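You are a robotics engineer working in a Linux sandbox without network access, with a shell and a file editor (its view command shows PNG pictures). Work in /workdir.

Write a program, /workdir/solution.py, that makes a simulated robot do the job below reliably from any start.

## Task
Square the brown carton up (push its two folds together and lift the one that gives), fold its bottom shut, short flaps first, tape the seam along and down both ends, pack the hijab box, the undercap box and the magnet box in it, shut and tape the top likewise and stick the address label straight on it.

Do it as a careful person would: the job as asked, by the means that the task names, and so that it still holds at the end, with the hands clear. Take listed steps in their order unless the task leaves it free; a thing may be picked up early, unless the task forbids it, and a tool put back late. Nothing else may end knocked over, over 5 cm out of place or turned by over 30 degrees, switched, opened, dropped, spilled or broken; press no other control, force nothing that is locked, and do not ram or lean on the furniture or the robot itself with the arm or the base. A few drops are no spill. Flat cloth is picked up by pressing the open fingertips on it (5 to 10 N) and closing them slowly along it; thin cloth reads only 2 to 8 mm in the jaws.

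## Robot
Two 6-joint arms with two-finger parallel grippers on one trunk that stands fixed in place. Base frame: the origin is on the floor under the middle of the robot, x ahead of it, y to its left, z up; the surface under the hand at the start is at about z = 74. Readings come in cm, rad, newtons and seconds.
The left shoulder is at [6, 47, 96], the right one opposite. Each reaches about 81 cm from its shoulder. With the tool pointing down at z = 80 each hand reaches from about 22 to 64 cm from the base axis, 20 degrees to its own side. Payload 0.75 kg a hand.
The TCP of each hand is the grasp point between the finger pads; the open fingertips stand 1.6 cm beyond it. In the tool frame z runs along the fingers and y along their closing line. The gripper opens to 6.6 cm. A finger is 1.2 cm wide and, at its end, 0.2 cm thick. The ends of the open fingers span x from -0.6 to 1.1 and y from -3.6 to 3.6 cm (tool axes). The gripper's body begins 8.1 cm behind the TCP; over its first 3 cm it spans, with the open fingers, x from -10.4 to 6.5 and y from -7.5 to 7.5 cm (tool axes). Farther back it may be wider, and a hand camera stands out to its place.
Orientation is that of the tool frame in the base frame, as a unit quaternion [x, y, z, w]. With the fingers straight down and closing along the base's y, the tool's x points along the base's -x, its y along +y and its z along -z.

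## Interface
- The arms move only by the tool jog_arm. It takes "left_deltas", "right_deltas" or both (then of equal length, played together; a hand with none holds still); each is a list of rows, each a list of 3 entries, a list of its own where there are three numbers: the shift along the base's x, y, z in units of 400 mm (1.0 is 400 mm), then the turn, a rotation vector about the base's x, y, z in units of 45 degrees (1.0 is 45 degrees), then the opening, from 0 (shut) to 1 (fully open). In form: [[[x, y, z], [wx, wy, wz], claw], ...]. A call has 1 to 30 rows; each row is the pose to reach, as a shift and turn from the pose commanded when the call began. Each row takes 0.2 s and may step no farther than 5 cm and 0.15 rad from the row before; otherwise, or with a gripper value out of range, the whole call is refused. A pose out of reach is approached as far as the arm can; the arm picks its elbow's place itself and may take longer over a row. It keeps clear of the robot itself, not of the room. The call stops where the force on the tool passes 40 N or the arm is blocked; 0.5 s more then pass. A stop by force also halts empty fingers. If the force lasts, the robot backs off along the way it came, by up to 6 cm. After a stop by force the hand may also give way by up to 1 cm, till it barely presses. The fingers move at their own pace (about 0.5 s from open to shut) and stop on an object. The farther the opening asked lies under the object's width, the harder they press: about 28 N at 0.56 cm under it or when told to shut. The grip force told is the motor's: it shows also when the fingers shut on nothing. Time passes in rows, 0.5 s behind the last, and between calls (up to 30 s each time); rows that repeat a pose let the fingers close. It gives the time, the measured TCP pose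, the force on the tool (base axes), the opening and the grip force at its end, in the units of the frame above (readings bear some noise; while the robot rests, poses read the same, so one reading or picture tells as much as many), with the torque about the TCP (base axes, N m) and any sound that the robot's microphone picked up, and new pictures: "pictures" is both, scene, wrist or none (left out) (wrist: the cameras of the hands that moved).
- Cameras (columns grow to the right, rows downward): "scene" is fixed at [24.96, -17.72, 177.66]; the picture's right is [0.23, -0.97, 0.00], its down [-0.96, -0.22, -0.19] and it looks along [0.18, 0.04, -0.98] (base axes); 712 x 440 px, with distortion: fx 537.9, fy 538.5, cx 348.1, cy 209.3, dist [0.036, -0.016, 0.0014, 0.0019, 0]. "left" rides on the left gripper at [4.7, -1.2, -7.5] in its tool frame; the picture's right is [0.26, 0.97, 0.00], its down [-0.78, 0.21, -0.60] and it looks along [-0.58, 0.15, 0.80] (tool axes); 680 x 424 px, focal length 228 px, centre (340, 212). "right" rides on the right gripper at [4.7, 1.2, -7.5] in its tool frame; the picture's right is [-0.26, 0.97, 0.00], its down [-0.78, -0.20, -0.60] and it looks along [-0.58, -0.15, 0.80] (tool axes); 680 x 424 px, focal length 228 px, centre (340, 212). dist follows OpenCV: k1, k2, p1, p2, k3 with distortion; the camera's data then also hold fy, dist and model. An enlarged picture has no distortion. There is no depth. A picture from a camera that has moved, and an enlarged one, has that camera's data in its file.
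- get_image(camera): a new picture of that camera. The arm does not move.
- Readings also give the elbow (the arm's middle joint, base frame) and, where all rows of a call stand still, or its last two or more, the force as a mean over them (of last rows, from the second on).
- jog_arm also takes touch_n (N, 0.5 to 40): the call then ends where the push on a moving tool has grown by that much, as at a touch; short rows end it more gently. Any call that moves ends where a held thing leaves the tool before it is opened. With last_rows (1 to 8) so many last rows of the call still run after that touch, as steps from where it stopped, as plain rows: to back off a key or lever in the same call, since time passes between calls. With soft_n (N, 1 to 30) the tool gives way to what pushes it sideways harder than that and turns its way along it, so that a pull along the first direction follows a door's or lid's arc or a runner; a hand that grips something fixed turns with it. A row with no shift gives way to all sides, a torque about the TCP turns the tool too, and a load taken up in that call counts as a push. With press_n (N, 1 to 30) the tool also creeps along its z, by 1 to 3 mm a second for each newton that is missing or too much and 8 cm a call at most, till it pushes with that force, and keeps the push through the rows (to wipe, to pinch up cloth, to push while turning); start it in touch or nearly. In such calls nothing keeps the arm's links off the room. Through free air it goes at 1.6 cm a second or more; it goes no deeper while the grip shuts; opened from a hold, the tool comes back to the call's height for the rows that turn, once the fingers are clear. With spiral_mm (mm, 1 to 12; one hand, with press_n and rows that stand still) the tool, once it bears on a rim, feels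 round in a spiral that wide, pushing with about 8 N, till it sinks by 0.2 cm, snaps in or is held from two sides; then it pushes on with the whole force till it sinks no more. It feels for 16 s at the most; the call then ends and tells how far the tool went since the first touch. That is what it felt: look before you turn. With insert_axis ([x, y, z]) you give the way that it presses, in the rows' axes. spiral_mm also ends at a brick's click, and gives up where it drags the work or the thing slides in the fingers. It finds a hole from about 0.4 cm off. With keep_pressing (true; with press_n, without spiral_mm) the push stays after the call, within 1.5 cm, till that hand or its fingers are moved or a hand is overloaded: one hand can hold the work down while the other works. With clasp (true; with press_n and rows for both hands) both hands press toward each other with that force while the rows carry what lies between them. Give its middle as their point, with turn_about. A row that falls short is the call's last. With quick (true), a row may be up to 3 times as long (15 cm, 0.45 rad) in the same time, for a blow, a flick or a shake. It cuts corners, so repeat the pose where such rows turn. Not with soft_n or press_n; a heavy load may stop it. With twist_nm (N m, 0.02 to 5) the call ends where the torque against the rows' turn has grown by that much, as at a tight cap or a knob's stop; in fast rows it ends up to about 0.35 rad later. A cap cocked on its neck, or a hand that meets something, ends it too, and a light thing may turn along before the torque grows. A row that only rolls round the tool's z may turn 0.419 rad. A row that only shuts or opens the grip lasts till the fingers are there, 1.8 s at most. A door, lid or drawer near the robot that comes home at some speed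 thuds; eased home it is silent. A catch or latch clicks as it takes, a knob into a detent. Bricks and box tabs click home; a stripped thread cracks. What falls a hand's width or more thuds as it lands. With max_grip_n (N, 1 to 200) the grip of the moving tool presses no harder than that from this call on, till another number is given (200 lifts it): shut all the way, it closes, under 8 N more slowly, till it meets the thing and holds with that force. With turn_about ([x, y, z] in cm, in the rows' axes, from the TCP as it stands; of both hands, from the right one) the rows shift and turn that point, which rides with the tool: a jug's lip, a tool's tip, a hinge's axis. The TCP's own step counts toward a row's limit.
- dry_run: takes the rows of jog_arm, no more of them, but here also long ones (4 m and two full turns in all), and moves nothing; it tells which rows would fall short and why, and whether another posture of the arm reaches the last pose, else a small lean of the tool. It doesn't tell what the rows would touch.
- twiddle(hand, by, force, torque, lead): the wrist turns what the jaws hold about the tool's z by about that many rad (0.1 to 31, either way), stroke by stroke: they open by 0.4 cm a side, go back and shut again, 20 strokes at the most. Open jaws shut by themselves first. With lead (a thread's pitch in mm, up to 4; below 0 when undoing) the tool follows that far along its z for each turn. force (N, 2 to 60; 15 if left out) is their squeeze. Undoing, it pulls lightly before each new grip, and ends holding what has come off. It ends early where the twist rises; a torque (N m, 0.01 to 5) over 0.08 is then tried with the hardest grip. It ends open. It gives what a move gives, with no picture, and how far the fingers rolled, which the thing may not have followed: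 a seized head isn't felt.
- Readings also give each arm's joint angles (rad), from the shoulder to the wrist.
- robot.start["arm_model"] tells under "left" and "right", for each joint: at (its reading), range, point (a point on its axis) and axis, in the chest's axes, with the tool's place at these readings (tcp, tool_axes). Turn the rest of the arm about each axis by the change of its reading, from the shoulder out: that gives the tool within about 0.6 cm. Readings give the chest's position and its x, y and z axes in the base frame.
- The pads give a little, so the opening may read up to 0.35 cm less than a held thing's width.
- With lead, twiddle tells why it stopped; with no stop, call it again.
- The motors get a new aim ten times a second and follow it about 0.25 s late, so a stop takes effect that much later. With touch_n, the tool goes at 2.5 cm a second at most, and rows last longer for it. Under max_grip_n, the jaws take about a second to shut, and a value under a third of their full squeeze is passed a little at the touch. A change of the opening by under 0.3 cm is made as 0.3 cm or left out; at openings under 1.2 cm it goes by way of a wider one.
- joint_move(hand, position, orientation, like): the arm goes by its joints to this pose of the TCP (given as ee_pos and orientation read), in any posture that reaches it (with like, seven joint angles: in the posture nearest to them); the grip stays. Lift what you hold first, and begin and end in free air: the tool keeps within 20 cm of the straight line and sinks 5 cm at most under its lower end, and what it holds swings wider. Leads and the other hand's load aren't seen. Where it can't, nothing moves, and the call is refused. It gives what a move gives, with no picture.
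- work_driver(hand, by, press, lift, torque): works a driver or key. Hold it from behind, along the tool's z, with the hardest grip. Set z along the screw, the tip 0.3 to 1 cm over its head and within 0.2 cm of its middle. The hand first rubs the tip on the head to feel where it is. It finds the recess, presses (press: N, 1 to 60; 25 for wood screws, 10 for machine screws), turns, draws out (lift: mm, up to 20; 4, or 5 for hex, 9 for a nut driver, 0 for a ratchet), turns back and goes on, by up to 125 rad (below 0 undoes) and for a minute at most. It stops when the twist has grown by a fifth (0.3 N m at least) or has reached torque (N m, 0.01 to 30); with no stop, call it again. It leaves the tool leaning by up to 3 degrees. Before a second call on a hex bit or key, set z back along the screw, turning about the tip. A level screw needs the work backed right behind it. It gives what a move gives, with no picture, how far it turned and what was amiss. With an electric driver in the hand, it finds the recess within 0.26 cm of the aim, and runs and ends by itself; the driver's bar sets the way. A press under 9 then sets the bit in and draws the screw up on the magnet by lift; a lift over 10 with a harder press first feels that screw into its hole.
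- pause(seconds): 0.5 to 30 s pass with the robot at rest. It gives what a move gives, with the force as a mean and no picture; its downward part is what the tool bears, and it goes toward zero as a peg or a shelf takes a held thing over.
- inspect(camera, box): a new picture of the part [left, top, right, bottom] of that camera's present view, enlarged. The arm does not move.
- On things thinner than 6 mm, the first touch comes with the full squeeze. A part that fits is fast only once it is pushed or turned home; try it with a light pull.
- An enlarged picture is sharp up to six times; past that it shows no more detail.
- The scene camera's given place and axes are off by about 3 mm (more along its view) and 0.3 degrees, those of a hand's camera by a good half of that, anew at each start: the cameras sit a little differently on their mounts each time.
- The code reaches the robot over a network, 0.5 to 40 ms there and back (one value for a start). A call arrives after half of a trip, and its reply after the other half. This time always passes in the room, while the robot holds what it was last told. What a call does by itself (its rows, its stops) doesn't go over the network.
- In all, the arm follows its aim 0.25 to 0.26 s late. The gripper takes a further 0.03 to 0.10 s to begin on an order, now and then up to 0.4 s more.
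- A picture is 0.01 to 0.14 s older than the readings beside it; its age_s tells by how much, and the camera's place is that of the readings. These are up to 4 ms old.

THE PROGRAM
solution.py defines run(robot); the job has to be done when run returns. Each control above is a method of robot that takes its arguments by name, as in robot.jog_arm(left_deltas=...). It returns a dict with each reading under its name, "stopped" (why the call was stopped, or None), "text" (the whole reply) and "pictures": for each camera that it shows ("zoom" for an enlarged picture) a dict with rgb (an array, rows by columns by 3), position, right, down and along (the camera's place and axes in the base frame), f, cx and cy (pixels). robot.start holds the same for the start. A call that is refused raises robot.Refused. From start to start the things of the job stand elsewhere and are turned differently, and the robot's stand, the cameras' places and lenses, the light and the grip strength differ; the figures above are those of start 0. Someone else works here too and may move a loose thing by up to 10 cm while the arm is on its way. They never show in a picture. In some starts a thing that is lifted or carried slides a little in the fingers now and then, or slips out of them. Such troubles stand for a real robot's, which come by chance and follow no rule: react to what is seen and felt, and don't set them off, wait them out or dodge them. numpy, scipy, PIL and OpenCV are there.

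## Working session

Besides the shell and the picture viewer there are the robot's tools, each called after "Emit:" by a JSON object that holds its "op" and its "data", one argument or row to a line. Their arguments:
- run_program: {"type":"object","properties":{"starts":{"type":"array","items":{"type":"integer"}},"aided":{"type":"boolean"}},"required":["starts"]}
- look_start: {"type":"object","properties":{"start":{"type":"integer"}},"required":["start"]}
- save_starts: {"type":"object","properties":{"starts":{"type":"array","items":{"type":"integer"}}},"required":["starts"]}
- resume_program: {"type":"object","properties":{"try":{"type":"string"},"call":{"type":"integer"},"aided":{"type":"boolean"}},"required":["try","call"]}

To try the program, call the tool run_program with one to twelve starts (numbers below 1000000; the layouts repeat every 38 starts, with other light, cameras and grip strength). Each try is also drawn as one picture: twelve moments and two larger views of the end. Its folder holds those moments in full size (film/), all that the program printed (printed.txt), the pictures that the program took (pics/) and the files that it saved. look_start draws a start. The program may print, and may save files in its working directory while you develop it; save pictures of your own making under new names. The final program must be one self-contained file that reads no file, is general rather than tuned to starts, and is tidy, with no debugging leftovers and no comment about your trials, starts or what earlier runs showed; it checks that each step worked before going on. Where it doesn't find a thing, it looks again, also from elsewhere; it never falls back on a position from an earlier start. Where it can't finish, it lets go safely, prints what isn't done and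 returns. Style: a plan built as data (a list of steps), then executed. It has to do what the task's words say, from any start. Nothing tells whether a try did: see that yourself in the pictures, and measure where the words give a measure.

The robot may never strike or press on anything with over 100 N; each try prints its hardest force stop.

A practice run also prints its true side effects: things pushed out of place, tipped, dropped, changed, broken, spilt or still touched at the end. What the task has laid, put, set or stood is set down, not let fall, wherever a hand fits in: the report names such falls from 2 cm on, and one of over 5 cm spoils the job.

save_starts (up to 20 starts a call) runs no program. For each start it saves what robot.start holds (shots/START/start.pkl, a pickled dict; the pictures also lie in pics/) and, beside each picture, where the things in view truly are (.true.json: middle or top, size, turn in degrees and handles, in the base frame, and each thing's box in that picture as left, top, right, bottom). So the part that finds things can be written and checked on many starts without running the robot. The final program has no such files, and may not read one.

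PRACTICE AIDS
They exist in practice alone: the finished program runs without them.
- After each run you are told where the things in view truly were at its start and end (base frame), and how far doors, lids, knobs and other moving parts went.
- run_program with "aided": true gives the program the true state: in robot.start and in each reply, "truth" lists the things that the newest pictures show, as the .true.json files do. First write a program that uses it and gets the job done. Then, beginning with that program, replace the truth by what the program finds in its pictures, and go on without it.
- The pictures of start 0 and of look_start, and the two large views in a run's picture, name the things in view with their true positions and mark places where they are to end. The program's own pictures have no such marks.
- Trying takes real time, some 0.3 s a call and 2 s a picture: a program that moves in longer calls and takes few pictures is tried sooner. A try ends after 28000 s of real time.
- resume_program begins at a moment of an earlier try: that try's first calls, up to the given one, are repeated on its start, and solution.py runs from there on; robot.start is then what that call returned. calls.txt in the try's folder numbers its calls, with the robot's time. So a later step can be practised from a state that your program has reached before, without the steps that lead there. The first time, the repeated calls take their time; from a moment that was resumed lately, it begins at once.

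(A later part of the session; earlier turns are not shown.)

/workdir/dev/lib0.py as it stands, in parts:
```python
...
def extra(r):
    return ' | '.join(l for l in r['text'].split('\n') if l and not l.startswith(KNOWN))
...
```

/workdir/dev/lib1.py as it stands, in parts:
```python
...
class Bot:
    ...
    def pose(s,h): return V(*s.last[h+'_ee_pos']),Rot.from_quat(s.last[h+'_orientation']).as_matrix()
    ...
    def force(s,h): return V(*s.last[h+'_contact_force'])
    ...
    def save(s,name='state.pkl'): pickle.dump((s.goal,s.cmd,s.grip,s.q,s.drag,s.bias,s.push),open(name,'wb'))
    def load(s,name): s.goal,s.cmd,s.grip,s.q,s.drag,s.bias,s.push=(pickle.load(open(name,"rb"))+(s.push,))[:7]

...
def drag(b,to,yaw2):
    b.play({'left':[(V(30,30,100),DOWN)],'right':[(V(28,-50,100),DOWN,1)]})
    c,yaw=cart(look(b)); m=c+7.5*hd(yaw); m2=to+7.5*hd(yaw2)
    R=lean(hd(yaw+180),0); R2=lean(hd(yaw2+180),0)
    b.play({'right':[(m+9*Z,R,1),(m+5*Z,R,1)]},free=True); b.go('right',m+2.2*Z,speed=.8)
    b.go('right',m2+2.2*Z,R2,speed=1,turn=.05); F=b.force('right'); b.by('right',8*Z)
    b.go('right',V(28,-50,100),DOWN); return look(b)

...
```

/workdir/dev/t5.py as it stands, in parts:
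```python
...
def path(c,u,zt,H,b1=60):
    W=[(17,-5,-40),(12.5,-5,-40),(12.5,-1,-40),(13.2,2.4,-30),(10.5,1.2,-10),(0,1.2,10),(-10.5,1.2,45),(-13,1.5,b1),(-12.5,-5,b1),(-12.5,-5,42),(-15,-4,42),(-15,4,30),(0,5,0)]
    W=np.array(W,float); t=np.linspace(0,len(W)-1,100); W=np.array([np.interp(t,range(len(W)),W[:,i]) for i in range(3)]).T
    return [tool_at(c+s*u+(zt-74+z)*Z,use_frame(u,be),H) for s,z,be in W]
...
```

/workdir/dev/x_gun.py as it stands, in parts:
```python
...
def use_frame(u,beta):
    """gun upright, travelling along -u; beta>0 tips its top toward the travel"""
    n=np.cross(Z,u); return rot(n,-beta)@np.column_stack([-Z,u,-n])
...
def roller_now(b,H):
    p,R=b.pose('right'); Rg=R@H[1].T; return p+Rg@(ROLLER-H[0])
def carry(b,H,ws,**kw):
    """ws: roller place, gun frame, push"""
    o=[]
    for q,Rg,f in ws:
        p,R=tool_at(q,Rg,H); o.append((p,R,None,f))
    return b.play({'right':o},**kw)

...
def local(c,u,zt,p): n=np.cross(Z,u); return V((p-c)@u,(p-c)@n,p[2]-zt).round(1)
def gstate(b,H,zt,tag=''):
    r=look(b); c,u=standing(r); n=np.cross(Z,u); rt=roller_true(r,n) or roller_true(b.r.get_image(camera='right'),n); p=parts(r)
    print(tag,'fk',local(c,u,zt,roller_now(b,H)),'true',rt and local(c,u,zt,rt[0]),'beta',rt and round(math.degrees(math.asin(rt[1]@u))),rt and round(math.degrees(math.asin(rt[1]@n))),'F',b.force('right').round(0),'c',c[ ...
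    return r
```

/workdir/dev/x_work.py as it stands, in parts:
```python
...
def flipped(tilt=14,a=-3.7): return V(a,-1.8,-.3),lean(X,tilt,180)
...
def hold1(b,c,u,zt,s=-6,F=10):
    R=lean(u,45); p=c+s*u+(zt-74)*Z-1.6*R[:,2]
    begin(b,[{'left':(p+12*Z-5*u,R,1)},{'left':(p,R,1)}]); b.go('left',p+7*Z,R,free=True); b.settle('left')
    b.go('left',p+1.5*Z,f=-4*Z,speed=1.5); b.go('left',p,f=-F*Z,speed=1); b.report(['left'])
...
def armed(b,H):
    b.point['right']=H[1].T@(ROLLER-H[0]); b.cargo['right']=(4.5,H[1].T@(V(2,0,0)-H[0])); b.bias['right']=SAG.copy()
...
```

```bash
cd /workdir/dev; cat x_work.py
```

```text
from x_gun import *
O=0*Z
def cl(m,u,ph,gap=0,F=0,t0=8):
    o={}
    for h,d in(('left',u),('right',-u)):
        R=rot(-u,ph)@lean(d,90-t0*math.cos(math.radians(ph))); o[h]=(m-(11.35+gap)*d-1.6*R[:,2],R,1,F*d)
    return o
def standup(b,c,u,to,u2):
    m=c+8.3*Z
    both(b,[cl(m+14*Z,u,0,6),cl(m,u,0,2)],free=True); b.settle()
    both(b,[cl(m,u,0),cl(m,u,0,F=6)],speed=1); b.report()
    hi=to+17*Z
    both(b,[cl(m+8*Z,u,0,F=6),cl(hi,u2,0,F=6)],speed=2); show(look(b),'lift')
    both(b,[cl(hi,u2,ph,F=6) for ph in range(10,91,10)]); show(look(b),'turned')
    lo=to+12.5*Z
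    both(b,[cl(lo,u2,90,F=6)],speed=1); b.report()
    both(b,[cl(lo,u2,90),cl(lo,u2,90,3)],speed=1); show(look(b),'let go')
    both(b,[cl(lo+15*Z,u2,0,9,t0=40)])
def crease(b,c,u,zh,angle=147):
    n=np.cross(Z,u)
    def P(inw,upw,F=0,Fz=0,g=1):
        o=crease_pose(c,u,zh,inw,upw,g); return {h:o[h]+(F*d-Fz*Z,) for h,d in(('left',u),('right',-u))}
    both(b,[P(-7,10),P(-7,6)],free=True); b.settle()
    both(b,[P(-4.5,5.7),P(-3.4,5.5,2),P(-1,4.5,2,2),P(1,2.7,1,3),P(1.6,.5,0,3),P(1.4,-2.8,0,3)],speed=1.5); show(look(b),'down'); b.report()
    w={h:.55+(zh-b.tip(h)[2]+.4)*math.tan(math.radians(180-angle)) for h in HANDS}
    both(b,[{h:P(w[h]/2-.2,-2.8,0,2,(6.6+(w[h]-6.6)*k)/6.6)[h] for h in HANDS} for k in(.3,.6,1)],hold=4); show(look(b),'pinch'); b.report()
    b.last=b.r.pause(seconds=10)
    both(b,[P(1.2,-2.8)],hold=2); both(b,[P(1.2,2),P(-5,11)],speed=2); show(look(b),'free')
def long2(c,u,zh,th,F=0,r=5.5):
    o={}; n=np.cross(Z,u); s,k=sc(th)
    for h,e,head,roll,tl in(('left',-n,-10,-90,48),('right',n,115,90,35)):
        tip=c+(zh-74)*Z-7.7*e+r*(s*e+k*Z)+(-k*e*.5+s*Z*.15)
        R=lean(rot(Z,head)@u,tl,roll); o[h]=(tip-1.6*R[:,2],R,0,F*(k*e-s*Z))
    return o
def fold_long(b,c,u,zh):
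    both(b,[up(long2(c,u,zh,-20),4.5*Z),long2(c,u,zh,-20)],free=True); b.settle()
    for a,e in((0,30),(40,70),(80,90)):
        both(b,[long2(c,u,zh,t,3.5) for t in range(a,e+1,10)],speed=1.5); show(look(b),e); print(b.err('left').round(1),b.err('right').round(1))
    b.last=b.r.pause(seconds=10)
    both(b,[long2(c,u,zh,t) for t in range(80,29,-10)],speed=1.5); show(look(b),'back')
    both(b,[up(long2(c,u,zh,20),4*Z)]); home(b)
def flipped(tilt=14,a=-3.7): return V(a,-1.8,-.3),lean(X,tilt,180)
def swingq(b,h,q1,n=14,**kw):
    q0=b.q[h]; return b.play({h:[fk(h,q0+(q1-q0)*k/n) for k in range(1,n+1)]},**kw)
def take_gun2(b,G,yaw,H):
    Rg=gframe(yaw); p=G+Rg@H[0]; R=Rg@H[1]
    q=ik('right',p+14*Z,R)[0]; print(q,ik('right',p,R,q)); swingq(b,'right',q)
    b.play({'right':[(p-6*R[:,2],R,.8)]},free=True); b.settle('right')
    b.go('right',p,R,speed=1.5); b.settle('right')
    b.go('right',g=0,hold=4,max_grip_n=200); b.report(['right'])
    b.go('right',p+4*Z,f=4*Z,speed=1); b.report(['right']); print(gun(look(b)))
    b.go('right',p+26*Z-8*X,speed=2)

def staged(b,h,q1,**kw):
    """roll first, then the arm, last the wrist bend"""
    q=b.q[h].copy(); qa=q.copy(); qa[5]=q1[5]+q1[3]; ok=swingq(b,h,qa,n=10,**kw)
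    qb=q1.copy(); qb[4]=.6; qb[3]=0; qb[5]=qa[5]; qb[2]=min(qb[2],1.9); ok=ok and swingq(b,h,qb,n=8,**kw)
    return ok
def give(b,h,d):
    J=jac(h,b.q[h])[:3]; return d@(J/STIFF)@J.T@d
def shove(b,poses,F0,Fmax,tol=.7,tries=3,**kw):
    """poses: list of hand->(p,R,g,dir); the push along dir grows till the hand keeps up"""
    F={h:F0 for h in poses[0]}
    for w in poses:
        for k in range(tries):
            if not b.play({h:[w[h][:3]+(F[h]*w[h][3],)] for h in w},**kw): return False
            lag={h:b.err(h)@w[h][3] for h in w}
            print('  ',{h[0]:(round(F[h],1),round(lag[h],1)) for h in w},end='')
            for h in w: F[h]=np.clip(F[h]+np.clip(.7*lag[h]/give(b,h,w[h][3]),-2.5,2.5),0,Fmax)
            if max(lag.values())<tol: break
        print()
    return True
def long2(c,u,zh,th,F=0,r=5.6):
    o={}; n=np.cross(Z,u); s,k=sc(th)
    for h,e,head,roll,tl,s0 in(('left',-n,-30,-90,46,1.5),('right',n,115,90,35,0)):
        tip=c+(zh-74)*Z-7.7*e+r*(s*e+k*Z)+(-k*e*.6+s*Z*.15)+s0*u
        R=lean(rot(Z,head)@u,tl,roll); o[h]=(tip-1.6*R[:,2],R,0,F*(k*e-s*Z))
    return o
def fold_long(b,c,u,zh):
    both(b,[up(long2(c,u,zh,-20),4.5*Z),long2(c,u,zh,-20)],free=True); b.settle()
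    both(b,[long2(c,u,zh,-3)],speed=1.5)
    shove(b,[long2(c,u,zh,t,1) for t in(12,26,40,55,70,82,90)],4.5,10,speed=1.5); show(look(b),90)
    b.last=b.r.pause(seconds=10)
    both(b,[long2(c,u,zh,t) for t in range(80,29,-10)],speed=1.5); show(look(b),'back')
    both(b,[up(long2(c,u,zh,20),4*Z)]); home(b)
def posture(h,poses):
    """the posture at the first pose from which the whole run of poses is best followed"""
    P=[poses[0]]
    for (p0,R0),(p,R) in zip(poses,poses[1:]):
        d=rv(R@R0.T); k=max(1,math.ceil(max(np.linalg.norm(p-p0)/3,np.linalg.norm(d)/.1)))
        P+=[(p0+(p-p0)*j/k,Rot.from_rotvec(d*j/k).as_matrix()@R0) for j in range(1,k+1)]
    o=[]
    for q in branches(h,*P[0]):
        Q,m,w,s=follow(h,P,q); o.append((min((Q-LO)[:,3:].min(),(HI-Q)[:,3:].min(),.6)-.05*np.abs(Q[:,3]).mean(),Q[0],m,w,s))
    o=max(o,key=lambda x:x[0]); print('   posture',h,o[1].round(1),f'm{o[2]:.2f} w{o[3]:.2f} s{o[4]:.0f}'); return o[1]
def jline(h,qs,step=4.,turn=.13):
    out=[]
    for a,e in zip(qs,qs[1:]):
        S=[fk(h,a+(e-a)*k/20) for k in range(21)]
        k=max(1,math.ceil(20*max(max(np.linalg.norm(y[0]-x[0])/step,np.linalg.norm(rv(y[1]@x[1].T))/turn) for x,y in zip(S,S[1:]))))
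        out+=[fk(h,a+(e-a)*j/k) for j in range(1,k+1)]
    return out
def route(q0,q1):
    if q0[4]*q1[4]>0: return [q0,q1]
    a=q0.copy(); a[[3,5]]=q1[[3,5]] if q0[4]>0 else q0[[3,5]]; a[4]=math.copysign(.35,q0[4]); e=a.copy(); e[4]=-a[4]
    a[:3]=e[:3]=q0[:3] if q0[4]>0 else q1[:3]
    return [q0,a,e,q1]
def transit(b,qs,g={},turn=.13):
    L={h:jline(h,route(b.q[h],q),turn=turn) for h,q in qs.items()}; n=max(map(len,L.values()))
    ok=b.play({h:[l[min(i,len(l)-1)]+(g.get(h),0*Z) for i in range(n)] for h,l in L.items()},speed=4.5,turn=.14,free=True)
    for h,q in qs.items():
        if np.abs(joints(b.last,h)-q).max()>.3: print('   BRANCH',h,joints(b.last,h),q)
    return ok
def begin(b,ws): return transit(b,{h:posture(h,[w[h][:2] for w in ws]) for h in ws[0]},{h:ws[0][h][2] for h in ws[0]})
def home(b):
    transit(b,{'left':ik('left',V(28,25,104),lean(-Y,30))[0],'right':ik('right',V(28,-42,104),lean(Y,10))[0]})
def standup(b,c,u,to,u2):
    m=c+8.3*Z; hi=to+17*Z; lo=to+12.5*Z
    A=[cl(m+16*Z,u,0,7),cl(m,u,0,2)]; B=[cl(m+8*Z,u,0,F=6),cl(hi,u2,0,F=6)]; C=[cl(hi,u2,ph,F=6) for ph in range(10,91,10)]
    begin(b,A+B+C); both(b,A[1:],free=True); b.settle()
    both(b,[cl(m,u,0),cl(m,u,0,F=6)],speed=1)
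    both(b,B,speed=2); show(look(b),'lift')
    both(b,C); show(look(b),'turned')
    both(b,[cl(lo,u2,90,F=6)],speed=1)
    both(b,[cl(lo,u2,90),cl(lo,u2,90,3)],speed=1); show(look(b),'let go')
    both(b,[cl(lo+18*Z,u2,90,7)]); home(b)
def glide(b,routes,g={},turn=.13):
    L={h:jline(h,qs,turn=turn) for h,qs in routes.items()}; n=max(map(len,L.values()))
    return b.play({h:[l[min(i,len(l)-1)]+(g.get(h),0*Z) for i in range(n)] for h,l in L.items()},speed=4.5,turn=.14,free=True)
def transit(b,qs,g={},turn=.13):
    R={h:route(b.q[h],q) for h,q in qs.items()}; cross=[h for h in R if len(R[h])>2]
    if cross: glide(b,{h:R[h][:2] for h in cross},g,turn)
    for h in cross:
        p,M=fk(h,R[h][2]); b.last=b.r.joint_move(hand=h,position=p.tolist(),orientation=Rot.from_matrix(M).as_quat().tolist(),like=np.insert(R[h][2],2,0).tolist()); b.sync(h); b.cmd[h]=b.goal[h]=(p,M)
    ok=glide(b,{h:[b.q[h],q] for h,q in qs.items()},g,turn)
    for h,q in qs.items():
        if np.abs(joints(b.last,h)-q).max()>.3: print('   BRANCH',h,joints(b.last,h),q)
    return ok
def hold1(b,c,u,zt,s=-6,F=10):
    R=lean(u,45); p=c+s*u+(zt-74)*Z-1.6*R[:,2]
    begin(b,[{'left':(p+12*Z-5*u,R,1)},{'left':(p,R,1)}]); b.go('left',p+7*Z,R,free=True); b.settle('left')
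    b.go('left',p+1.5*Z,f=-4*Z,speed=1.5); b.go('left',p,f=-F*Z,speed=1); b.report(['left'])
def hold2(b,c,u,zt,s=-3,F=10):
    n=np.cross(Z,u); R=lean(rot(Z,-55)@u,50); p=c+s*u+5.9*n+(zt-74)*Z-1.6*R[:,2]
    b.play({'left':[(b.goal['left'][0]+1*Z,None,None,0*Z),(b.goal['left'][0]+5*Z-3*u,None,0),(p+5*Z-6*u+2*n,R),(p+3*Z,R)]},free=True); b.settle('left')
    b.go('left',p,f=-F*Z,speed=1); b.report(['left'])
READY=V(.1,-.35,2.0)
def route(q0,q1):
    if q0[4]*q1[4]>0: return [q0,q1]
    k=q1 if q0[4]>0 else q0
    a=np.r_[READY,k[3],math.copysign(.3,q0[4]),k[5]]; e=a.copy(); e[4]=-a[4]
    return [q0,a,e,q1]
def view_wall(b,h,c,d,zt):
    n=np.cross(Z,d); p,R=aim(h,c+29*d+(zt-70)*Z,c+11*d+(zt-78)*Z); begin(b,[{h:(p+8*Z,R,1)}]); b.go(h,p,R); zoom_wrist(b,h,c+11*d+(zt-78)*Z,100)
def armed(b,H):
    b.point['right']=H[1].T@(ROLLER-H[0]); b.cargo['right']=(4.5,H[1].T@(V(2,0,0)-H[0])); b.bias['right']=SAG.copy()
def taper(b,H,c,u,zt,off):
    n=np.cross(Z,u)
    def W(s,z,be,fu=0,fz=0): return (c+(s-off[0])*u-off[1]*n+(zt-74+z-off[2])*Z,use_frame(u,be),fu*u+fz*Z)
    def mv(tag,*ws,**kw):
        carry(b,H,[W(*w) for w in ws],speed=1.2,turn=.06,**kw); print('e',local(0*Z,u,0,b.err('right')),end=' '); r=gstate(b,H,zt,tag); return r
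    return mv
def shift(b,c,u,to,u2,z):
    m=c+(z-74)*Z; m2=to+(z-74)*Z; a0=math.degrees(math.atan2(u[1],u[0])); a1=math.degrees(math.atan2(u2[1],u2[0]))
    A=[cl(m+17*Z,u,0,6,t0=25),cl(m+2*Z,u,0,4),cl(m,u,0,2)]; B=[cl(m+(m2-m)*k/6+1.5*Z,hd(a0+(a1-a0)*k/6),0,F=5) for k in range(7)]
    E=[cl(m2,u2,0),cl(m2,u2,0,3),cl(m2+18*Z,u2,0,5,t0=25)]
    begin(b,A+B+E); both(b,A[1:],free=True); b.settle()
    both(b,[cl(m,u,0),cl(m,u,0,F=5)],speed=1)
    both(b,B,speed=2,turn=.08); show(look(b),'moved'); both(b,[cl(m2-.3*Z,u2,0,F=5)],speed=1)
    both(b,E[:2],speed=1); both(b,E[2:]); home(b); show(look(b),'set')
def tape_pass(b,H,c,u,zt,off,bn=-45,bf=62,F=6):
    n=np.cross(Z,u); off=off.copy()
    def W(s,z,be,fu=0,fz=0): return (c+(s-off[0])*u-off[1]*n+(zt-74+z-off[2])*Z,use_frame(u,be),fu*u+fz*Z)
    def mv(tag,*ws,**kw):
        ok=carry(b,H,[W(*w) for w in ws],speed=1.2,turn=.06,**kw); e=local(0*Z,u,0,b.err('right')); print('e',e,end=' '); gstate(b,H,zt,tag)
        b.trim['right'][:3]+=.7*e[1]*n; return e
    mv('near',(16.5,-5.5,bn)); b.settle('right',n=2)
    e=mv('press',(12.5,-5.5,bn),(12.5,-5.5,bn,-F)); off[0]+=e[0]; b.trim['right'][:3]+=0*u
    e=mv('up',(12.5,-3,bn,-F)); b.trim['right'][2]+=.7*e[2]
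    e=mv('up',(12.5,-.6,bn,-F,1))
    mv('over',(12.5,.5,bn,-3,1),(12.2,1.8,bn+10,-1,1),(10.8,2.2,-20))
    e=mv('land',(10.3,1.2,-10,0,-3),(10,1.2,0,0,-F)); off[2]+=e[2]
    mv('top',(5,1.2,10,-1,-F-1)); mv('top',(1,1.2,10,-1,-F-1))
    hold2(b,c,u,zt)
    mv('top2',(-5,1.2,25,-1,-F)); e=mv('top2',(-9.8,1.2,45,-1,-F)); b.trim['right'][:3]+=.7*e[0]*u
    mv('edge',(-11.2,1.2,50,-1,-3),(-12.4,.9,bf-5,0,-1),(-12.8,0,bf,0,0))
    e=mv('wall',(-12.5,-.8,bf,2,0),(-12.5,-1.2,bf,F,0)); off[0]+=e[0]
    mv('down',(-12.5,-5.5,bf,F,-1))
    for be in(50,42,34):
        mv(f'cut{be}',(-12.5,-5.5,be,F,0))
        if 'snap' in b.last['text']: break
    mv('off',(-12.5,-5.5,45),(-15,-5,45),(-15,4,35))
```

```bash
cd /workdir; cat dev/mont.py; ls runs/057_start22 runs/057_start22/pics | head -60; cat runs/057_start22/printed.txt | cut -c1-260
```

```text
#!/usr/bin/env python3
"""mont.py RUN [cols] [scale] [pattern|a:b ...] -> v/a.png"""
import sys,glob,os
from PIL import Image, ImageDraw
run=sys.argv[1]
ds=sorted(glob.glob('/workdir/runs/*'))
d=ds[-1] if run=='last' else [x for x in ds if os.path.basename(x).startswith(run)][0]
cols=int(sys.argv[2]) if len(sys.argv)>2 else 3
sc=float(sys.argv[3]) if len(sys.argv)>3 else 1
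fs=[f for f in sorted(glob.glob(d+'/pics/*.png')) if not os.path.basename(f).startswith('000')]
if len(sys.argv)>4:
    o=[]
    for a in sys.argv[4:]:
        if ':' in a: o+=fs[slice(*[int(x) if x else None for x in a.split(':')])]
        elif a.lstrip('-').isdigit(): o.append(fs[int(a)])
        else: o+=sorted(glob.glob(d+'/'+a))
    fs=o
w,h=int(712*sc),int(443*sc)
W=Image.new('RGB',(w*cols,h*((len(fs)+cols-1)//cols)))
for i,f in enumerate(fs):
    im=Image.open(f).convert('RGB'); k=min(w/im.width,h/im.height); im=im.resize((int(im.width*k),int(im.height*k)),Image.LANCZOS)
    ImageDraw.Draw(im).text((3,3),os.path.basename(f),fill=(255,255,0)); W.paste(im,((i%cols)*w,(i//cols)*h))
W.save('/workdir/v/a.png'); print(d,len(fs))
runs/057_start22:
calls.txt
film
film.png
pics
printed.txt
solution.py
state.pkl

runs/057_start22/pics:
142_scene.json
142_scene.png
150_scene.json
150_scene.png
154_scene.json
154_scene.png
156_scene.json
156_scene.png
158_scene.json
158_scene.png
160_scene.json
160_scene.png
162_scene.json
162_scene.png
164_scene.json
164_scene.png
166_scene.json
166_scene.png
171_scene.json
171_scene.png
173_scene.json
173_scene.png
175_scene.json
175_scene.png
177_scene.json
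177_scene.png
179_scene.json
179_scene.png
181_scene.json
181_scene.png
183_scene.json
183_scene.png
185_scene.json
185_scene.png
187_scene.json
187_scene.png
188_scene.json
188_scene.png
189_zoom.json
189_zoom.png
   posture left [ 1.1  0.1  1.7 -0.2  0.6  0.3] m0.83 w0.31 s16
t=246 l p=[35.2 -2.5 93.6] e=[-0.3 -0.2 -0.6] eR=[-0.  1.  0.] F=[-2.  2. 25.] op=6.59 
e [ 0.2 -0.5 -0.2] near fk [15.2 -0.9 -5. ] true [16.8 -0.9 -5.3] beta -45 3 F [ 3. -1.  2.] c [40.3 -9.6] -51 [90, 85, 0, 2] 
e [0.9 0.8 0.1] press fk [10.5 -1.9 -5.3] true [12.3 -1.6 -5.9] beta -42 -1 F [ 12.  -2. -13.] c [40.2 -9.6] -51 [90, 85, 0] 
e [0.2 0.5 0.9] up fk [10.3 -1.7 -3.6] true [12.3 -1.2 -4.4] beta -40 0 F [  4.  -5. -16.] c [40.2 -9.6] -51 [90, 85, 0] heard: rip
e [ 0.3 -0.9 -1.1] up fk [10.2 -0.2  0.8] true [12.1  0.2  0.1] beta -43 2 F [  6.  -4. -13.] c [40.2 -9.6] -51 [90, 85, 0, 2] 
e [-0.3 -0.  -0.9] over fk [ 9.1 -1.   3.4] true [10.8 -1.   2.9] beta -18 -1 F [13.  3. -6.] c [40.2 -9.6] -52 [90, 85, 0, 2] 
e [-2.3  0.8  0.5] land fk [10.3 -1.8  1. ] true [11.9 -1.9  0.5] beta 7 -4 F [11.  5. -6.] c [40.2 -9.6] -52 [90, 85, 0, 2] 
e [-4.7  0.2  0.4] top fk [ 8.  -1.5  0.6] true [11.7 -0.6  0.5] beta 28 -2 F [ -2. -15.  -4.] c [40.3 -9.2] -52 [91, 86, 0, 2] heard: rip
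e [-0.6 -0.2 -0.4] top fk [ 0.1 -0.7  1.4] true [4.  1.  1.3] beta 25 3 F [-4. -8.  2.] c [40.1 -9.1] -53 [91, 89, 1, 2] heard: rip
t=267 l p=[44.  -2.  92.4] e=[-0.6 -0.5  0.4] eR=[-3.  3.  1.] F=[ 9. -6. 18.] op=0.0 
e [0.3 0.3 0.3] top2 fk [-6.9 -1.   0.7] true [-3.1  0.6  1.2] beta 37 1 F [ -2. -12.  -2.] c [40.1 -9.1] -52 [91, 89, 1] heard: rip
e [0.6 0.3 0.9] top2 fk [-11.9  -1.    0.1] true [-9.1  1.2  1.3] beta 54 2 F [ -0. -15.  -2.] c [40.1 -9.1] -52 [91, 89, 1] 
e [-1.  -1.9 -2.5] edge fk [-13.3   1.3   2.3] true [-12.5   2.7   1.9] beta 68 4 F [ -0. -18.  -0.] c [40.1 -9.1] -52 [91, 89, 1] heard: snap
e [-4.8 -1.2 -3. ] wall fk [-9.2  0.5  1.6] true [-8.4  1.8  1.2] beta 72 0 F [-0.  3. -3.] c [40.1 -9.1] -52 [91, 89, 1] 
e [-5.4  0.  -5.6] down fk [-3.8 -0.8 -0.1] true [-2.2  0.6  1.1] beta 83 0 F [ 2. 16. -2.] c [40.1 -9.1] -52 [91, 89, 1] heard: rip
e [-5.9 -0.5 -5.7] cut50 fk [-3.3 -0.4 -0. ] true [-1.3  0.8  1.2] beta 73 1 F [ 1. 15. -3.] c [40.1 -9.1] -52 [91, 89, 1] heard: rip
e [-6.4 -0.4 -5.9] cut42 fk [-2.8 -0.5  0.2] true [-0.6  0.4  1.2] beta 66 2 F [ 0. 14. -1.] c [40.1 -9.1] -52 [91, 89, 1] 
e [-7.  -0.2 -6. ] cut34 fk [-2.2 -0.6  0.3] true [0.2 0.2 1.2] beta 59 3 F [ 0. 12.  3.] c [40.1 -9.1] -52 [90, 89, 1] heard: rip
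e [-1.4  1.2 -2. ] off fk [-10.3  -1.8   5.8] true [-9.4 -0.7  5.1] beta 41 3 F [ -1.   3. -11.] c [40.1 -9.1] -52 [90, 89, 1] heard: rip
```

View /workdir/start0/pics/000_scene.png

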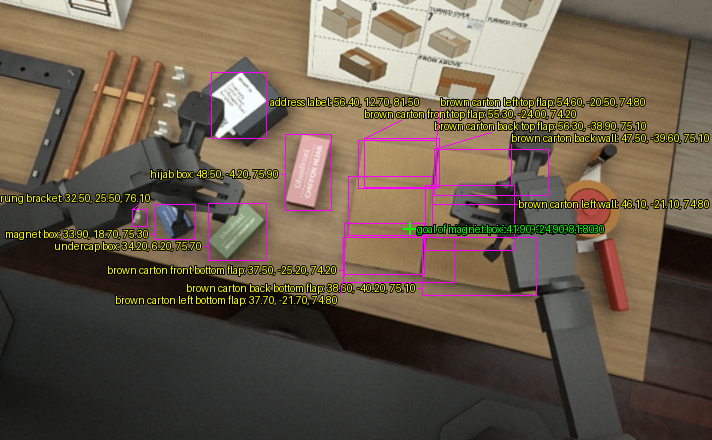

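```bash
cd /workdir; python3 dev/mont.py 057 2 1 3 6 12 -1
```

```text
/workdir/runs/057_start22 4
```

View /workdir/v/a.png

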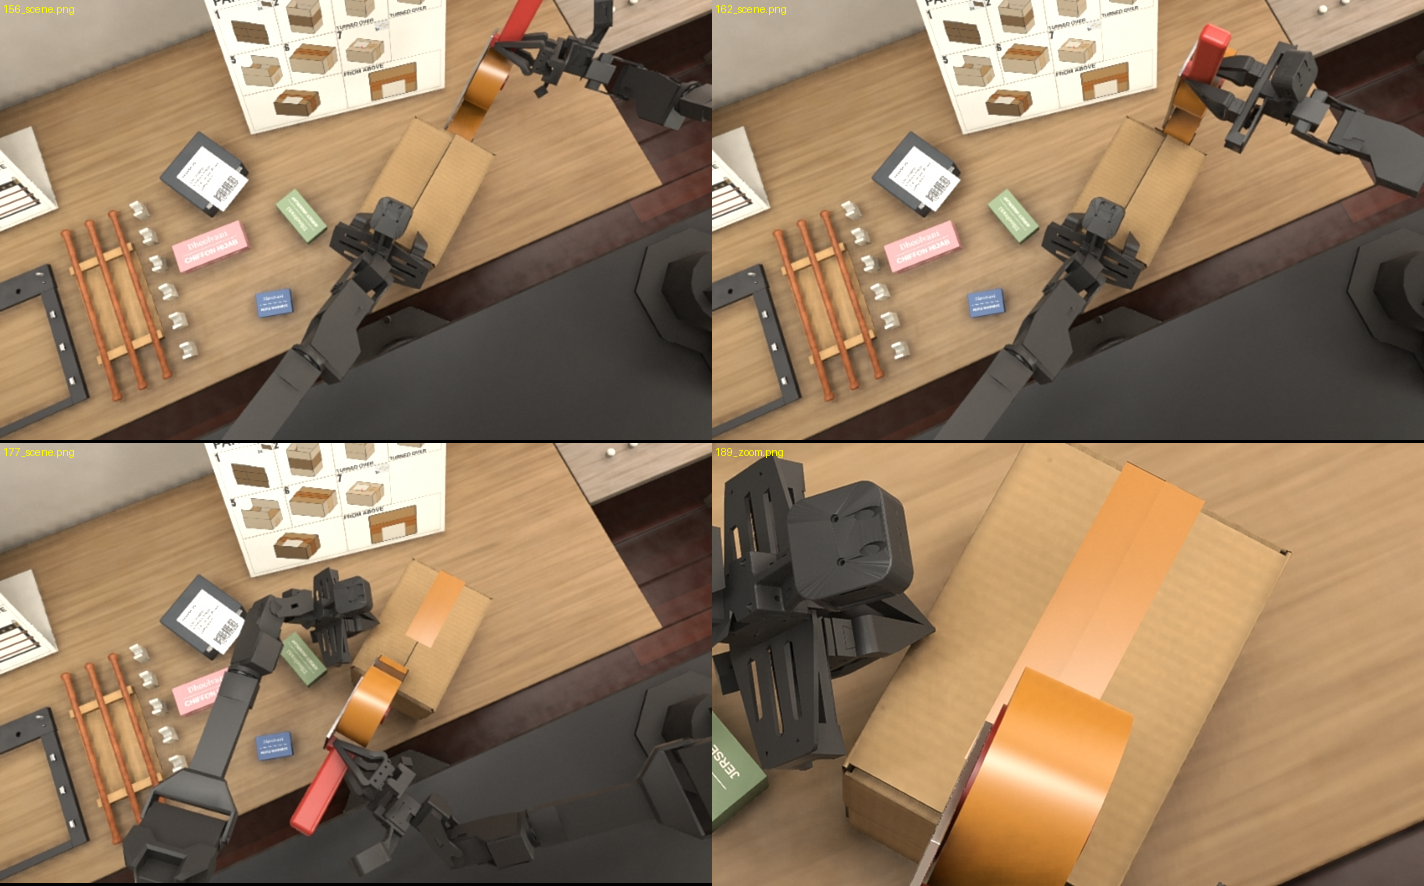

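View /workdir/runs/057_start22/film.png

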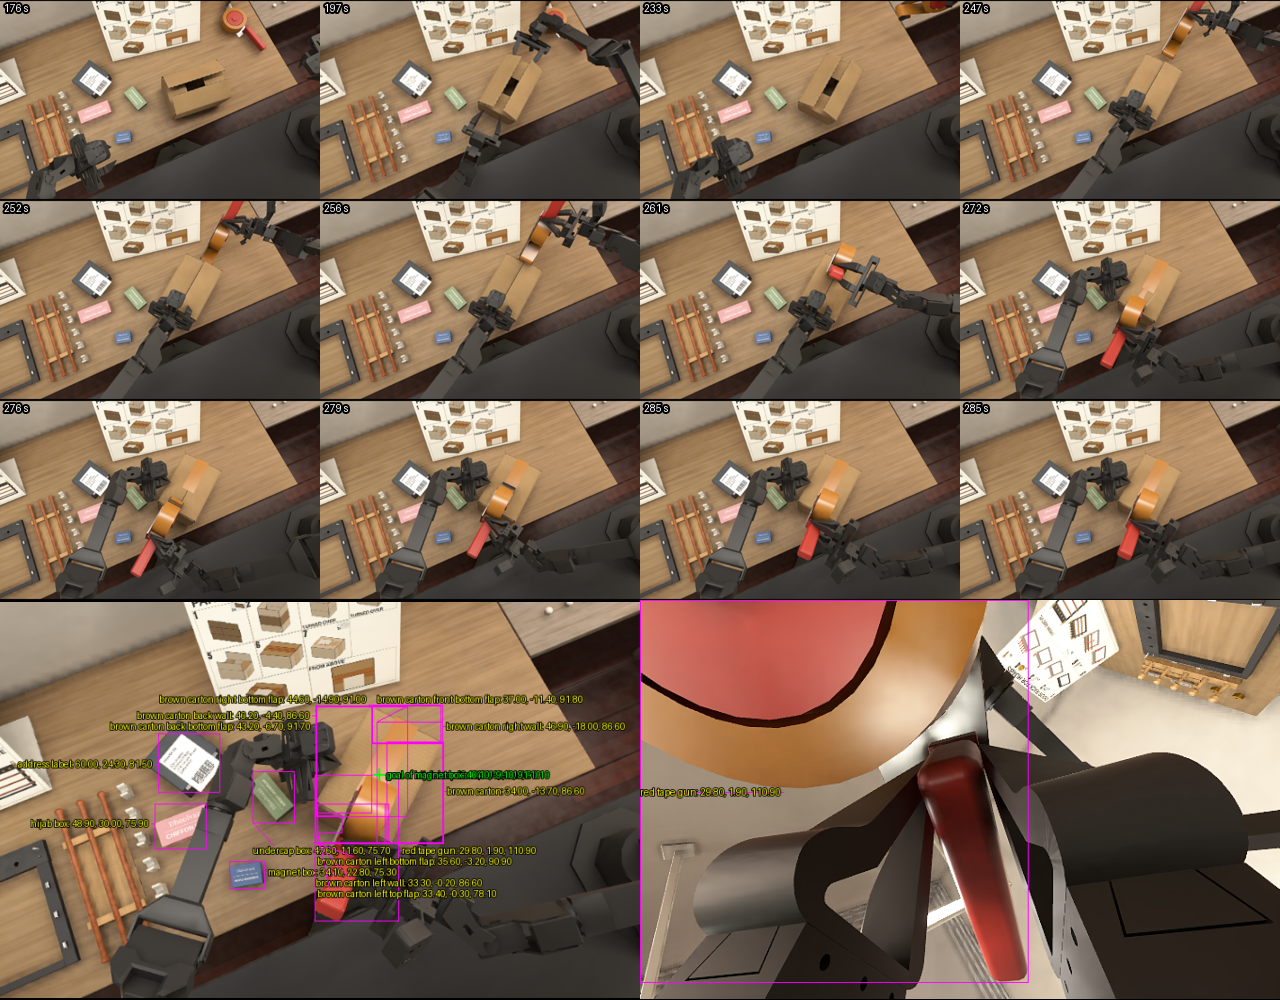

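```bash
cd /workdir; cat > dev/crop.py <<'E'
#!/usr/bin/env python3
"""crop.py RUN x0 y0 x1 y1 scale cols a:b"""
import sys,glob,os
from PIL import Image, ImageDraw
ds=sorted(glob.glob('/workdir/runs/*')); run=sys.argv[1]
d=ds[-1] if run=='last' else [x for x in ds if os.path.basename(x).startswith(run)][0]
x0,y0,x1,y1=map(int,sys.argv[2:6]); sc=float(sys.argv[6]); cols=int(sys.argv[7])
fs=[f for f in sorted(glob.glob(d+'/pics/*scene.png'))]
if len(sys.argv)>8: fs=fs[slice(*[int(x) if x else None for x in sys.argv[8].split(':')])]
w,h=int((x1-x0)*sc),int((y1-y0)*sc)
W=Image.new('RGB',(w*cols,h*((len(fs)+cols-1)//cols)))
for i,f in enumerate(fs):
    im=Image.open(f).convert('RGB').crop((x0,y0,x1,y1)).resize((w,h),Image.LANCZOS)
    ImageDraw.Draw(im).text((3,3),os.path.basename(f),fill=(255,255,0)); W.paste(im,((i%cols)*w,(i//cols)*h))
W.save('/workdir/v/a.png'); print(d,len(fs))
E
python3 dev/crop.py 057 330 90 530 300 1.5 5 8:18
```

```text
/workdir/runs/057_start22 10
```

View /workdir/v/a.png

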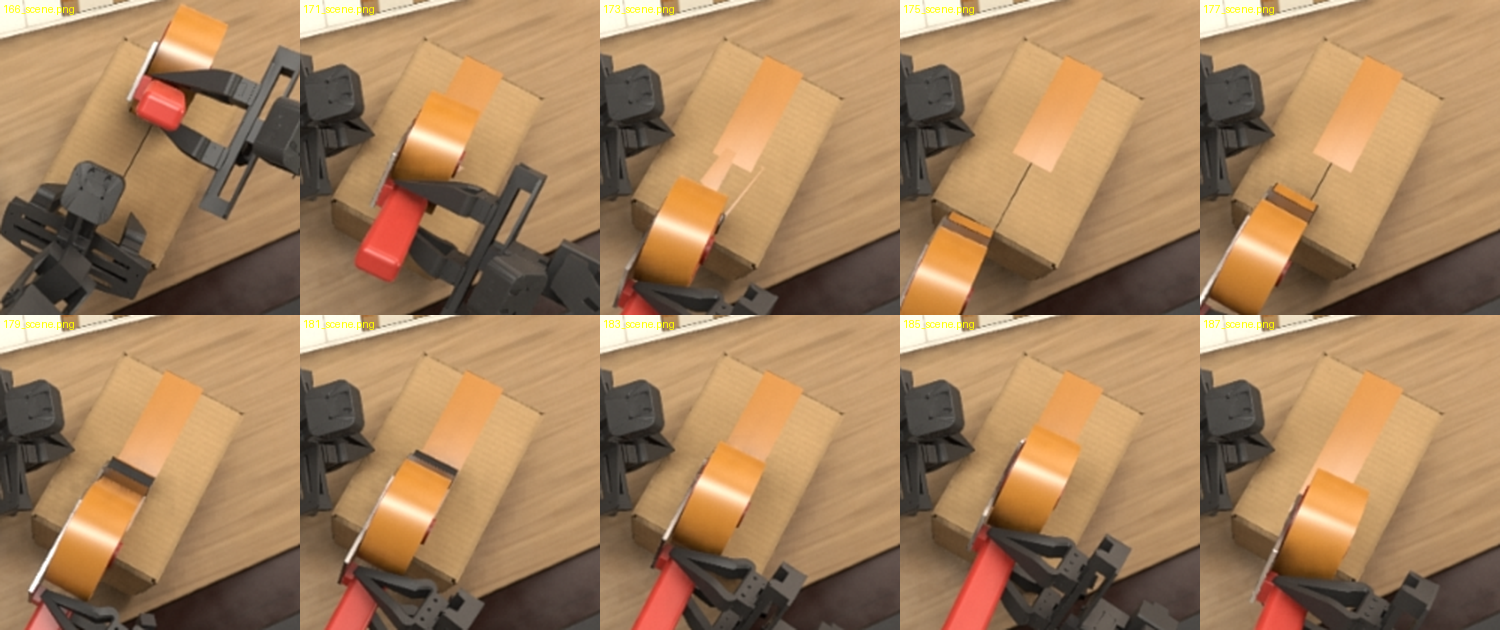

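```bash
cd /workdir; cat >> dev/x_work.py <<'E'

SIG=V(15,250,140,6,15,5)
def feel(b,h,way='read',full=False):
    q=b.qm(h); J=jac(h,q); R=b.pose(h)[1]; W,at=b.cargo[h]
    if way=='read': tau=J.T@np.r_[b.force(h),100*V(*b.last[h+'_moment'])]
    else: tau=STIFF*(q-ik(h,*b.cmd[h],q)[0]+SAG)
    tau=tau+STIFF*DRAG*b.drag[h]+J.T@np.r_[W*Z,np.cross(R@at,W*Z)]
    r=R@b.point[h]; A=(J[:3]+np.cross(J[3:].T,r).T).T
    F=np.linalg.lstsq(A/SIG[:,None],tau/SIG,rcond=None)[0]
    return (F,tau-A@F) if full else F
E
cat > solution.py <<'E'
import sys; sys.path.insert(0,'/workdir/dev')
from x_work import *
def run(robot):
    robot.start.update(robot.pause(seconds=.5))
    b=Bot(robot); b.load('/workdir/runs/056_start22/state.pkl'); zt=91.85; H=flipped(7,-3.4); armed(b,H)
    c,u=V(40.1,-9.6,74),hd(-53.5); n=np.cross(Z,u); off=V(1,.6,-.3); M=np.array([u,n,Z])
    hold1(b,c,u,zt,-7.5,12); print(feel(b,'left','read',1),feel(b,'left','defl',1))
    def W(s,z,be,fu=0,fz=0): return (c+(s-off[0])*u-off[1]*n+(zt-74+z-off[2])*Z,use_frame(u,be),fu*u+fz*Z)
    def mv(*w):
        carry(b,H,[W(*w)],speed=1.2,turn=.06,hold=3); a=feel(b,'right','read',1); d=feel(b,'right','defl',1)
        print(w,local(c,u,zt,roller_now(b,H)),(M@a[0]).round(1),a[1].round(0),(M@d[0]).round(1),d[1].round(0),b.qm('right')[3:].round(1),extra(b.last))
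    for w in[(17,4,-20),(17,4,20),(17,4,-10),(17,-2,-45),(17,-5.5,-45),(15,-5.5,-45),(13,-5.5,-45),(12.5,-5.5,-45,-2),(12.5,-5.5,-45,-4),(12.5,-5.5,-45,-6),(12.5,-5.5,-45,-8),(12.5,-4,-45,-8),(12.5,-2.5,-45,-8),(12.5,-1.5,-45,-8),(12.5,-1,-45,-8),(12.5,-.5,-45,-8),(12.5,0,-45,-8),(12.5,.5,-45,-8),(12.5,1,-45,-8)]: mv(*w)
    gstate(b,H,zt)
    b.save(); pickle.dump(LOG,open('log.pkl','wb'))
E
```

```text
(no output)
```

Emit:
{"op": "resume_program", "data": {
  "try": "056_start22",
  "call": 119,
  "aided": true
}}

```text
start 22: the program ran to its end; ended at 281 s after 26 calls; force stops 0; side effects: swap carton back bottom is still touched; swap carton front bottom is still touched; swap gun is still touched; picture: runs/058_start22/film.png
truly, at the start (base frame, cm): brown carton middle [38.6, -7.2, 74.2], turned -85.0 degrees; hijab box middle [48.9, 30.0, 75.9], turned -92.0 degrees; brown carton inside top [34.2, -7.5, 81.8], turned -85.0 degrees; undercap box middle [47.6, 11.6, 75.7], turned 17.0 degrees; magnet box middle [34.1, 22.8, 75.3], turned -104.0 degrees; address label middle [60.0, 24.3, 81.5], turned -60.0 degrees; rung bracket middle [38.3, 40.5, 76.1], turned -90.0 degrees; brown carton left bottom flap middle [29.9, -4.4, 74.8], turned to 0.0 degrees (shut 90.0, open 0.0); brown carton front bottom flap middle [29.8, -7.9, 74.2], turned to 0.0 degrees (shut 90.0, open 0.0); rung bracket middle [44.1, 40.5, 76.1], turned -86.0 degrees; brown carton left wall middle [38.4, -3.7, 74.8], turned to 2.0 degrees (shut 90.0, open 0.0); rung bracket middle [32.5, 40.5, 76.1], turned -94.0 degrees; rung bracket middle [49.9, 40.5, 76.1], turned -94.0 degrees; brown carton back bottom flap middle [31.0, -22.8, 75.1], turned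 to 0.0 degrees (shut 90.0, open 0.0); brown carton back wall middle [39.9, -22.1, 75.1], turned to 178.0 degrees (shut 90.0, open 0.0); rung middle [46.5, 45.7, 75.9], turned 0.0 degrees
truly, at the end (base frame, cm): brown carton middle [33.5, -13.6, 86.6], turned -54.0 degrees; hijab box middle [48.9, 30.0, 75.9], turned -92.0 degrees; brown carton inside top [39.7, -9.0, 91.1], turned -54.0 degrees; undercap box middle [47.6, 11.6, 75.7], turned 17.0 degrees; magnet box middle [34.1, 22.8, 75.3], turned -104.0 degrees; address label middle [60.0, 24.3, 81.5], turned -60.0 degrees; brown carton left bottom flap middle [35.4, -3.2, 90.9], turned to 96.2 degrees (shut 90.0, open 0.0); red tape gun middle [55.2, -29.0, 99.3], turned 126.0 degrees; brown carton left wall middle [33.1, -0.1, 86.6], turned to 89.2 degrees (shut 90.0, open 0.0); brown carton back bottom flap middle [42.9, -6.9, 91.7], turned to 90.6 degrees (shut 90.0, open 0.0); brown carton front bottom flap middle [36.6, -11.3, 92.0], turned to 85.4 degrees (shut 90.0, open 0.0); brown carton back wall middle [46.0, -4.6, 86.6], turned to 90.8 degrees (shut 90.0, open 0.0); brown carton right bottom flap middle [44.2, -15.0, 91.0], turned to 95.5 degrees (shut 90.0, open 0.0); brown carton left top flap middle [33.2, -0.2, 78.1], turned to 1.2 degrees (shut 90.0, open 0.0); brown carton back top flap middle [46.0, -4.6, 77.8], turned to 0.2 degrees (shut 90.0, open 0.0); brown carton right wall middle [46.4, -18.1, 86.6], turned to 89.2 degrees (shut 90.0, open 0.0)
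truly, parts that move: brown carton left bottom flap turns from 90 (shut) to 0 (open) degrees: 0 at the start, 0 to 96.2 on the way, 96.2 at the end; brown carton front bottom flap turns from 90 (shut) to 0 (open) degrees: 0 at the start, 0 to 85.4 on the way, 85.4 at the end; brown carton left wall turns from 90 (shut) to 0 (open) degrees: 2 at the start, 2 to 92.4 on the way, 89.2 at the end; brown carton back bottom flap turns from 90 (shut) to 0 (open) degrees: 0 at the start, 0 to 90.6 on the way, 90.6 at the end; brown carton back wall turns from 90 (shut) to 0 (open) degrees: 178 at the start, 87.6 to 178 on the way, 90.8 at the end; brown carton right wall turns from 90 (shut) to 0 (open) degrees: 92.4 at the start, 89.2 to 92.4 on the way, 89.2 at the end; brown carton right bottom flap turns from 90 (shut) to 0 (open) degrees: 95.2 at the start, 95.2 to 95.5 on the way, 95.5 at the end; brown carton left top flap turns from 90 (shut) to 0 (open) degrees: 1.3 at the start, 1.2 to 1.3 on the way, 1.2 at the end
115.  -16.] [0.6 0.4 1.2] [ -1. 194. 121.   1. -38.  -5.] [-1.  -0.9  1.5] 
(17, -5.5, -45) [16.2 -0.2 -4.8] [1.2 2.3 1.1] [ -0.  10.  -9.  -1. -82. -11.] [0.6 0.5 1.1] [ -0. 118.  68.   0. -22.  -3.] [-0.9 -1.   1.4] 
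(15, -5.5, -45) [14.  -0.2 -5.5] [ 2.9  1.  -0.3] [ -1. 254. 215.   4. 203.  27.] [ 0.1  2.3 -0.1] [ -1. 641. 106.  -1. -62.  -8.] [-0.8 -1.   1.3] 
(13, -5.5, -45) [12.1 -0.2 -5.3] [3.1 1.  0.6] [ -1. 283. 277.   6. 205.  27.] [0.2 1.  0.6] [ -1. 615. -42.  -1. -47.  -5.] [-0.8 -1.   1.3] 
(12.5, -5.5, -45, -2) [10.7 -0.4 -5.2] [ 2.7  2.8 -0.4] [ -0. 198. 203.   5. 190.  25.] [0.7 0.4 0.7] [  -1.  509. -136.   -1.  -15.   -1.] [-0.8 -1.   1.3] 
(12.5, -5.5, -45, -4) [10.7 -0.5 -5.3] [6.1 2.  0. ] [ -0. 122. 172.   5. 172.  22.] [2.7 0.9 0.3] [ -1. 466.  -7.  -1. -32.  -4.] [-0.8 -1.   1.3] 
(12.5, -5.5, -45, -6) [10.5 -0.6 -5.3] [8.1 1.4 0.7] [ -0. 169. 256.   6. 198.  25.] [4.7 0.1 0.4] [ -1. 407.  31.  -1. -57.  -7.] [-0.8 -1.   1.3] 
(12.5, -5.5, -45, -8) [10.3 -0.9 -5.5] [9.4 1.9 0.1] [ -0. 125. 234.   5. 180.  23.] [ 6.7 -1.3  0.6] [ -1. 324.  59.  -2. -75.  -9.] [-0.8 -1.   1.3] 
(12.5, -4, -45, -8) [10.  -1.  -4.4] [ 5.3 -2.5 -2.4] [ -0.  91.  27.   2. 122.  16.] [ 6.1 -1.2 -0.1] [  -1.  483.   44.   -2. -111.  -14.] [-0.9 -1.   1.3] 
(12.5, -2.5, -45, -8) [10.  -0.8 -2.7] [ 7.3 -3.6 -1.1] [ -0. 202.  84.   2. 155.  21.] [ 5.6  0.5 -0.8] [ -1. 347. 138.  -1. -94. -12.] [-0.9 -0.9  1.3] heard: rip
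(12.5, -1.5, -45, -8) [ 9.9 -0.7 -1.5] [ 7.3 -2.7 -1.3] [ -0. 194.  41.   1. 164.  22.] [ 5.4  0.3 -0.5] [ -1. 363.  31.  -0. -88. -12.] [-0.9 -0.9  1.4] heard: rip
(12.5, -1, -45, -8) [ 9.9 -0.7 -1.2] [ 7.6 -3.8 -0.9] [ -1. 228.  88.   1. 161.  22.] [ 5.3  1.  -1. ] [  -1.  402.  111.    0. -100.  -13.] [-0.9 -0.9  1.4] 
(12.5, -0.5, -45, -8) [ 9.9 -0.7 -0.7] [ 7.2 -4.  -1.4] [ -1. 225.  96.   0. 162.  22.] [ 5.3  0.7 -0.9] [  -1.  437.   47.    0. -104.  -14.] [-0.9 -0.9  1.4] 
(12.5, 0, -45, -8) [ 9.9 -0.6 -0.1] [ 7.  -3.7 -1.6] [ -0. 171.  62.  -0. 142.  20.] [ 5.1  1.7 -1.1] [ -1. 360. 146.   1. -85. -11.] [-0.9 -0.9  1.4] heard: rip
(12.5, 0.5, -45, -8) [ 9.9 -0.6  0.5] [ 6.8 -3.9 -1.6] [ -1. 202.  88.  -1. 152.  22.] [ 5.   2.2 -1.3] [ -1. 216. 195.   1. -70. -10.] [-0.9 -0.9  1.4] 
(12.5, 1, -45, -8) [ 8.9 -0.4  2.1] [ 5.7 -1.  -0.2] [ -0.  59. -26.  -3. 139.  21.] [ 3.7 -0.2  0.9] [ -1. 330.  -7.   1. -23.  -3.] [-0.9 -0.9  1.5] 
 fk [ 9.6 -0.3  2.1] true [11.9  1.   0.6] beta -44 0 F [  8.  -3. -10.] c [39.7 -9. ] -54 [91, 85, 0]
```

```bash
cd /workdir; head -8 runs/058_start22/printed.txt | cut -c1-220; cat dev/fr.py dev/st.py
```

```text
   posture left [ 1.1  0.1  1.7 -0.2  0.6  0.3] m0.83 w0.31 s16
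t=246 l p=[35.3 -2.4 93.6] e=[-0.3 -0.2 -0.6] eR=[-0.  1.  0.] F=[ 0.  0. 24.] op=6.59 
(array([ 1.64, -0.55, 25.91]), array([ 14.73, 327.01, 206.76, -21.34,   6.55,  -7.64])) (array([-4.19,  7.47, 15.59]), array([   1.83,  137.95, -105.11,   -2.2 ,    3.57,  -14.12]))
(17, 4, -20) [15.7 -0.3  4.2] [3.8 0.5 4.7] [ -2. 214. 179.   3. 117.  15.] [0.2 2.9 0. ] [ -2. 327.  91.   0. -13.  -1.] [-1.1 -0.6  1.3] 
(17, 4, 20) [15.8 -0.4  4.1] [ 0.9  2.2 -2.3] [ -7. -81. -51.   9.  -1.  -2.] [-0.1  1.   0.8] [ 18. 368.  -9.   5.   5.  -8.] [-0.2 -0.3 -0.2] 
(17, 4, -10) [15.8 -0.5  4. ] [-2.8 -1.  -3.5] [   2.  -57. -137.   -6.  -69.   -6.] [0.2 1.8 0.6] [ -3. 195. 209.   1.  -4.  -0.] [-1.1 -0.5  1.2] 
(17, -2, -45) [16.2 -0.2 -1.2] [-3.3 -1.6 -0.3] [   0.  -38. -141.    1. -115.  -16.] [0.6 0.4 1.2] [ -1. 194. 121.   1. -38.  -5.] [-1.  -0.9  1.5] 
(17, -5.5, -45) [16.2 -0.2 -4.8] [1.2 2.3 1.1] [ -0.  10.  -9.  -1. -82. -11.] [0.6 0.5 1.1] [ -0. 118.  68.   0. -22.  -3.] [-0.9 -1.   1.4] 
import sys,pickle; sys.path.insert(0,'/workdir/dev')
from lib0 import *
import glob
log=pickle.load(open(sorted(glob.glob('runs/*/log.pkl'))[-1],'rb'))
im=np.full((6*150,2*800,3),255,np.uint8)
for k,h in enumerate(('left','right')):
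    qc=np.array([ik(h,l[h]['p'],l[h]['R'],l[h]['q'])[0] for l in log]); qm=np.array([ik(h,l[h]['pm'],l[h]['Rm'],l[h]['q'])[0] for l in log]); qq=np.array([l[h]['q'] for l in log])
    e=qc-qq; d=np.diff(qc,axis=0,prepend=qc[:1])
    print(h,'ik-vs-read',np.abs(qm-qq).max(0).round(4))
    for j in range(6):
        up=e[d[:,j]>.03,j]; dn=e[d[:,j]<-.03,j]
        print(j,f"up {up.mean()*1000:.1f}±{up.std()*1000:.1f} dn {dn.mean()*1000:.1f}±{dn.std()*1000:.1f}")
        cv2.line(im,(k*800,j*150+75),(k*800+800,j*150+75),(200,200,200))
        for i in range(len(log)):
            cv2.circle(im,(k*800+int(i*3.7),int(j*150+75-e[i,j]*2000)),2,(0,0,255) if d[i,j]>0 else (255,0,0),-1)
cv2.imwrite('v/a.png',im)
import sys; sys.path.insert(0,'/workdir/dev')
from lib1 import *
L=pickle.load(open(sys.argv[1],'rb'))
D=[];Tq=[]
for h,cmd,pose,qj,F,M in L:
    qc=ik(h,*cmd,qj)[0]; qm=ik(h,*pose,qj)[0]
    J=jac(h,qm); tau=J[:3].T@F/100+J[3:].T@M
    D.append(qc-qm);Tq.append(tau)
D=np.array(D);Tq=np.array(Tq)
for i in range(6):
    A=np.c_[D[:,i],np.ones(len(D))]; k=np.linalg.lstsq(A,Tq[:,i],rcond=None)[0]
    print(i,k.round(2),'res',np.std(A@k-Tq[:,i]).round(3),'range',D[:,i].min().round(3),D[:,i].max().round(3),Tq[:,i].min().round(2),Tq[:,i].max().round(2))
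for (h,*_),d,t in zip(L,D,Tq): print(h[0],(d*1000).round(0),t.round(2))
```

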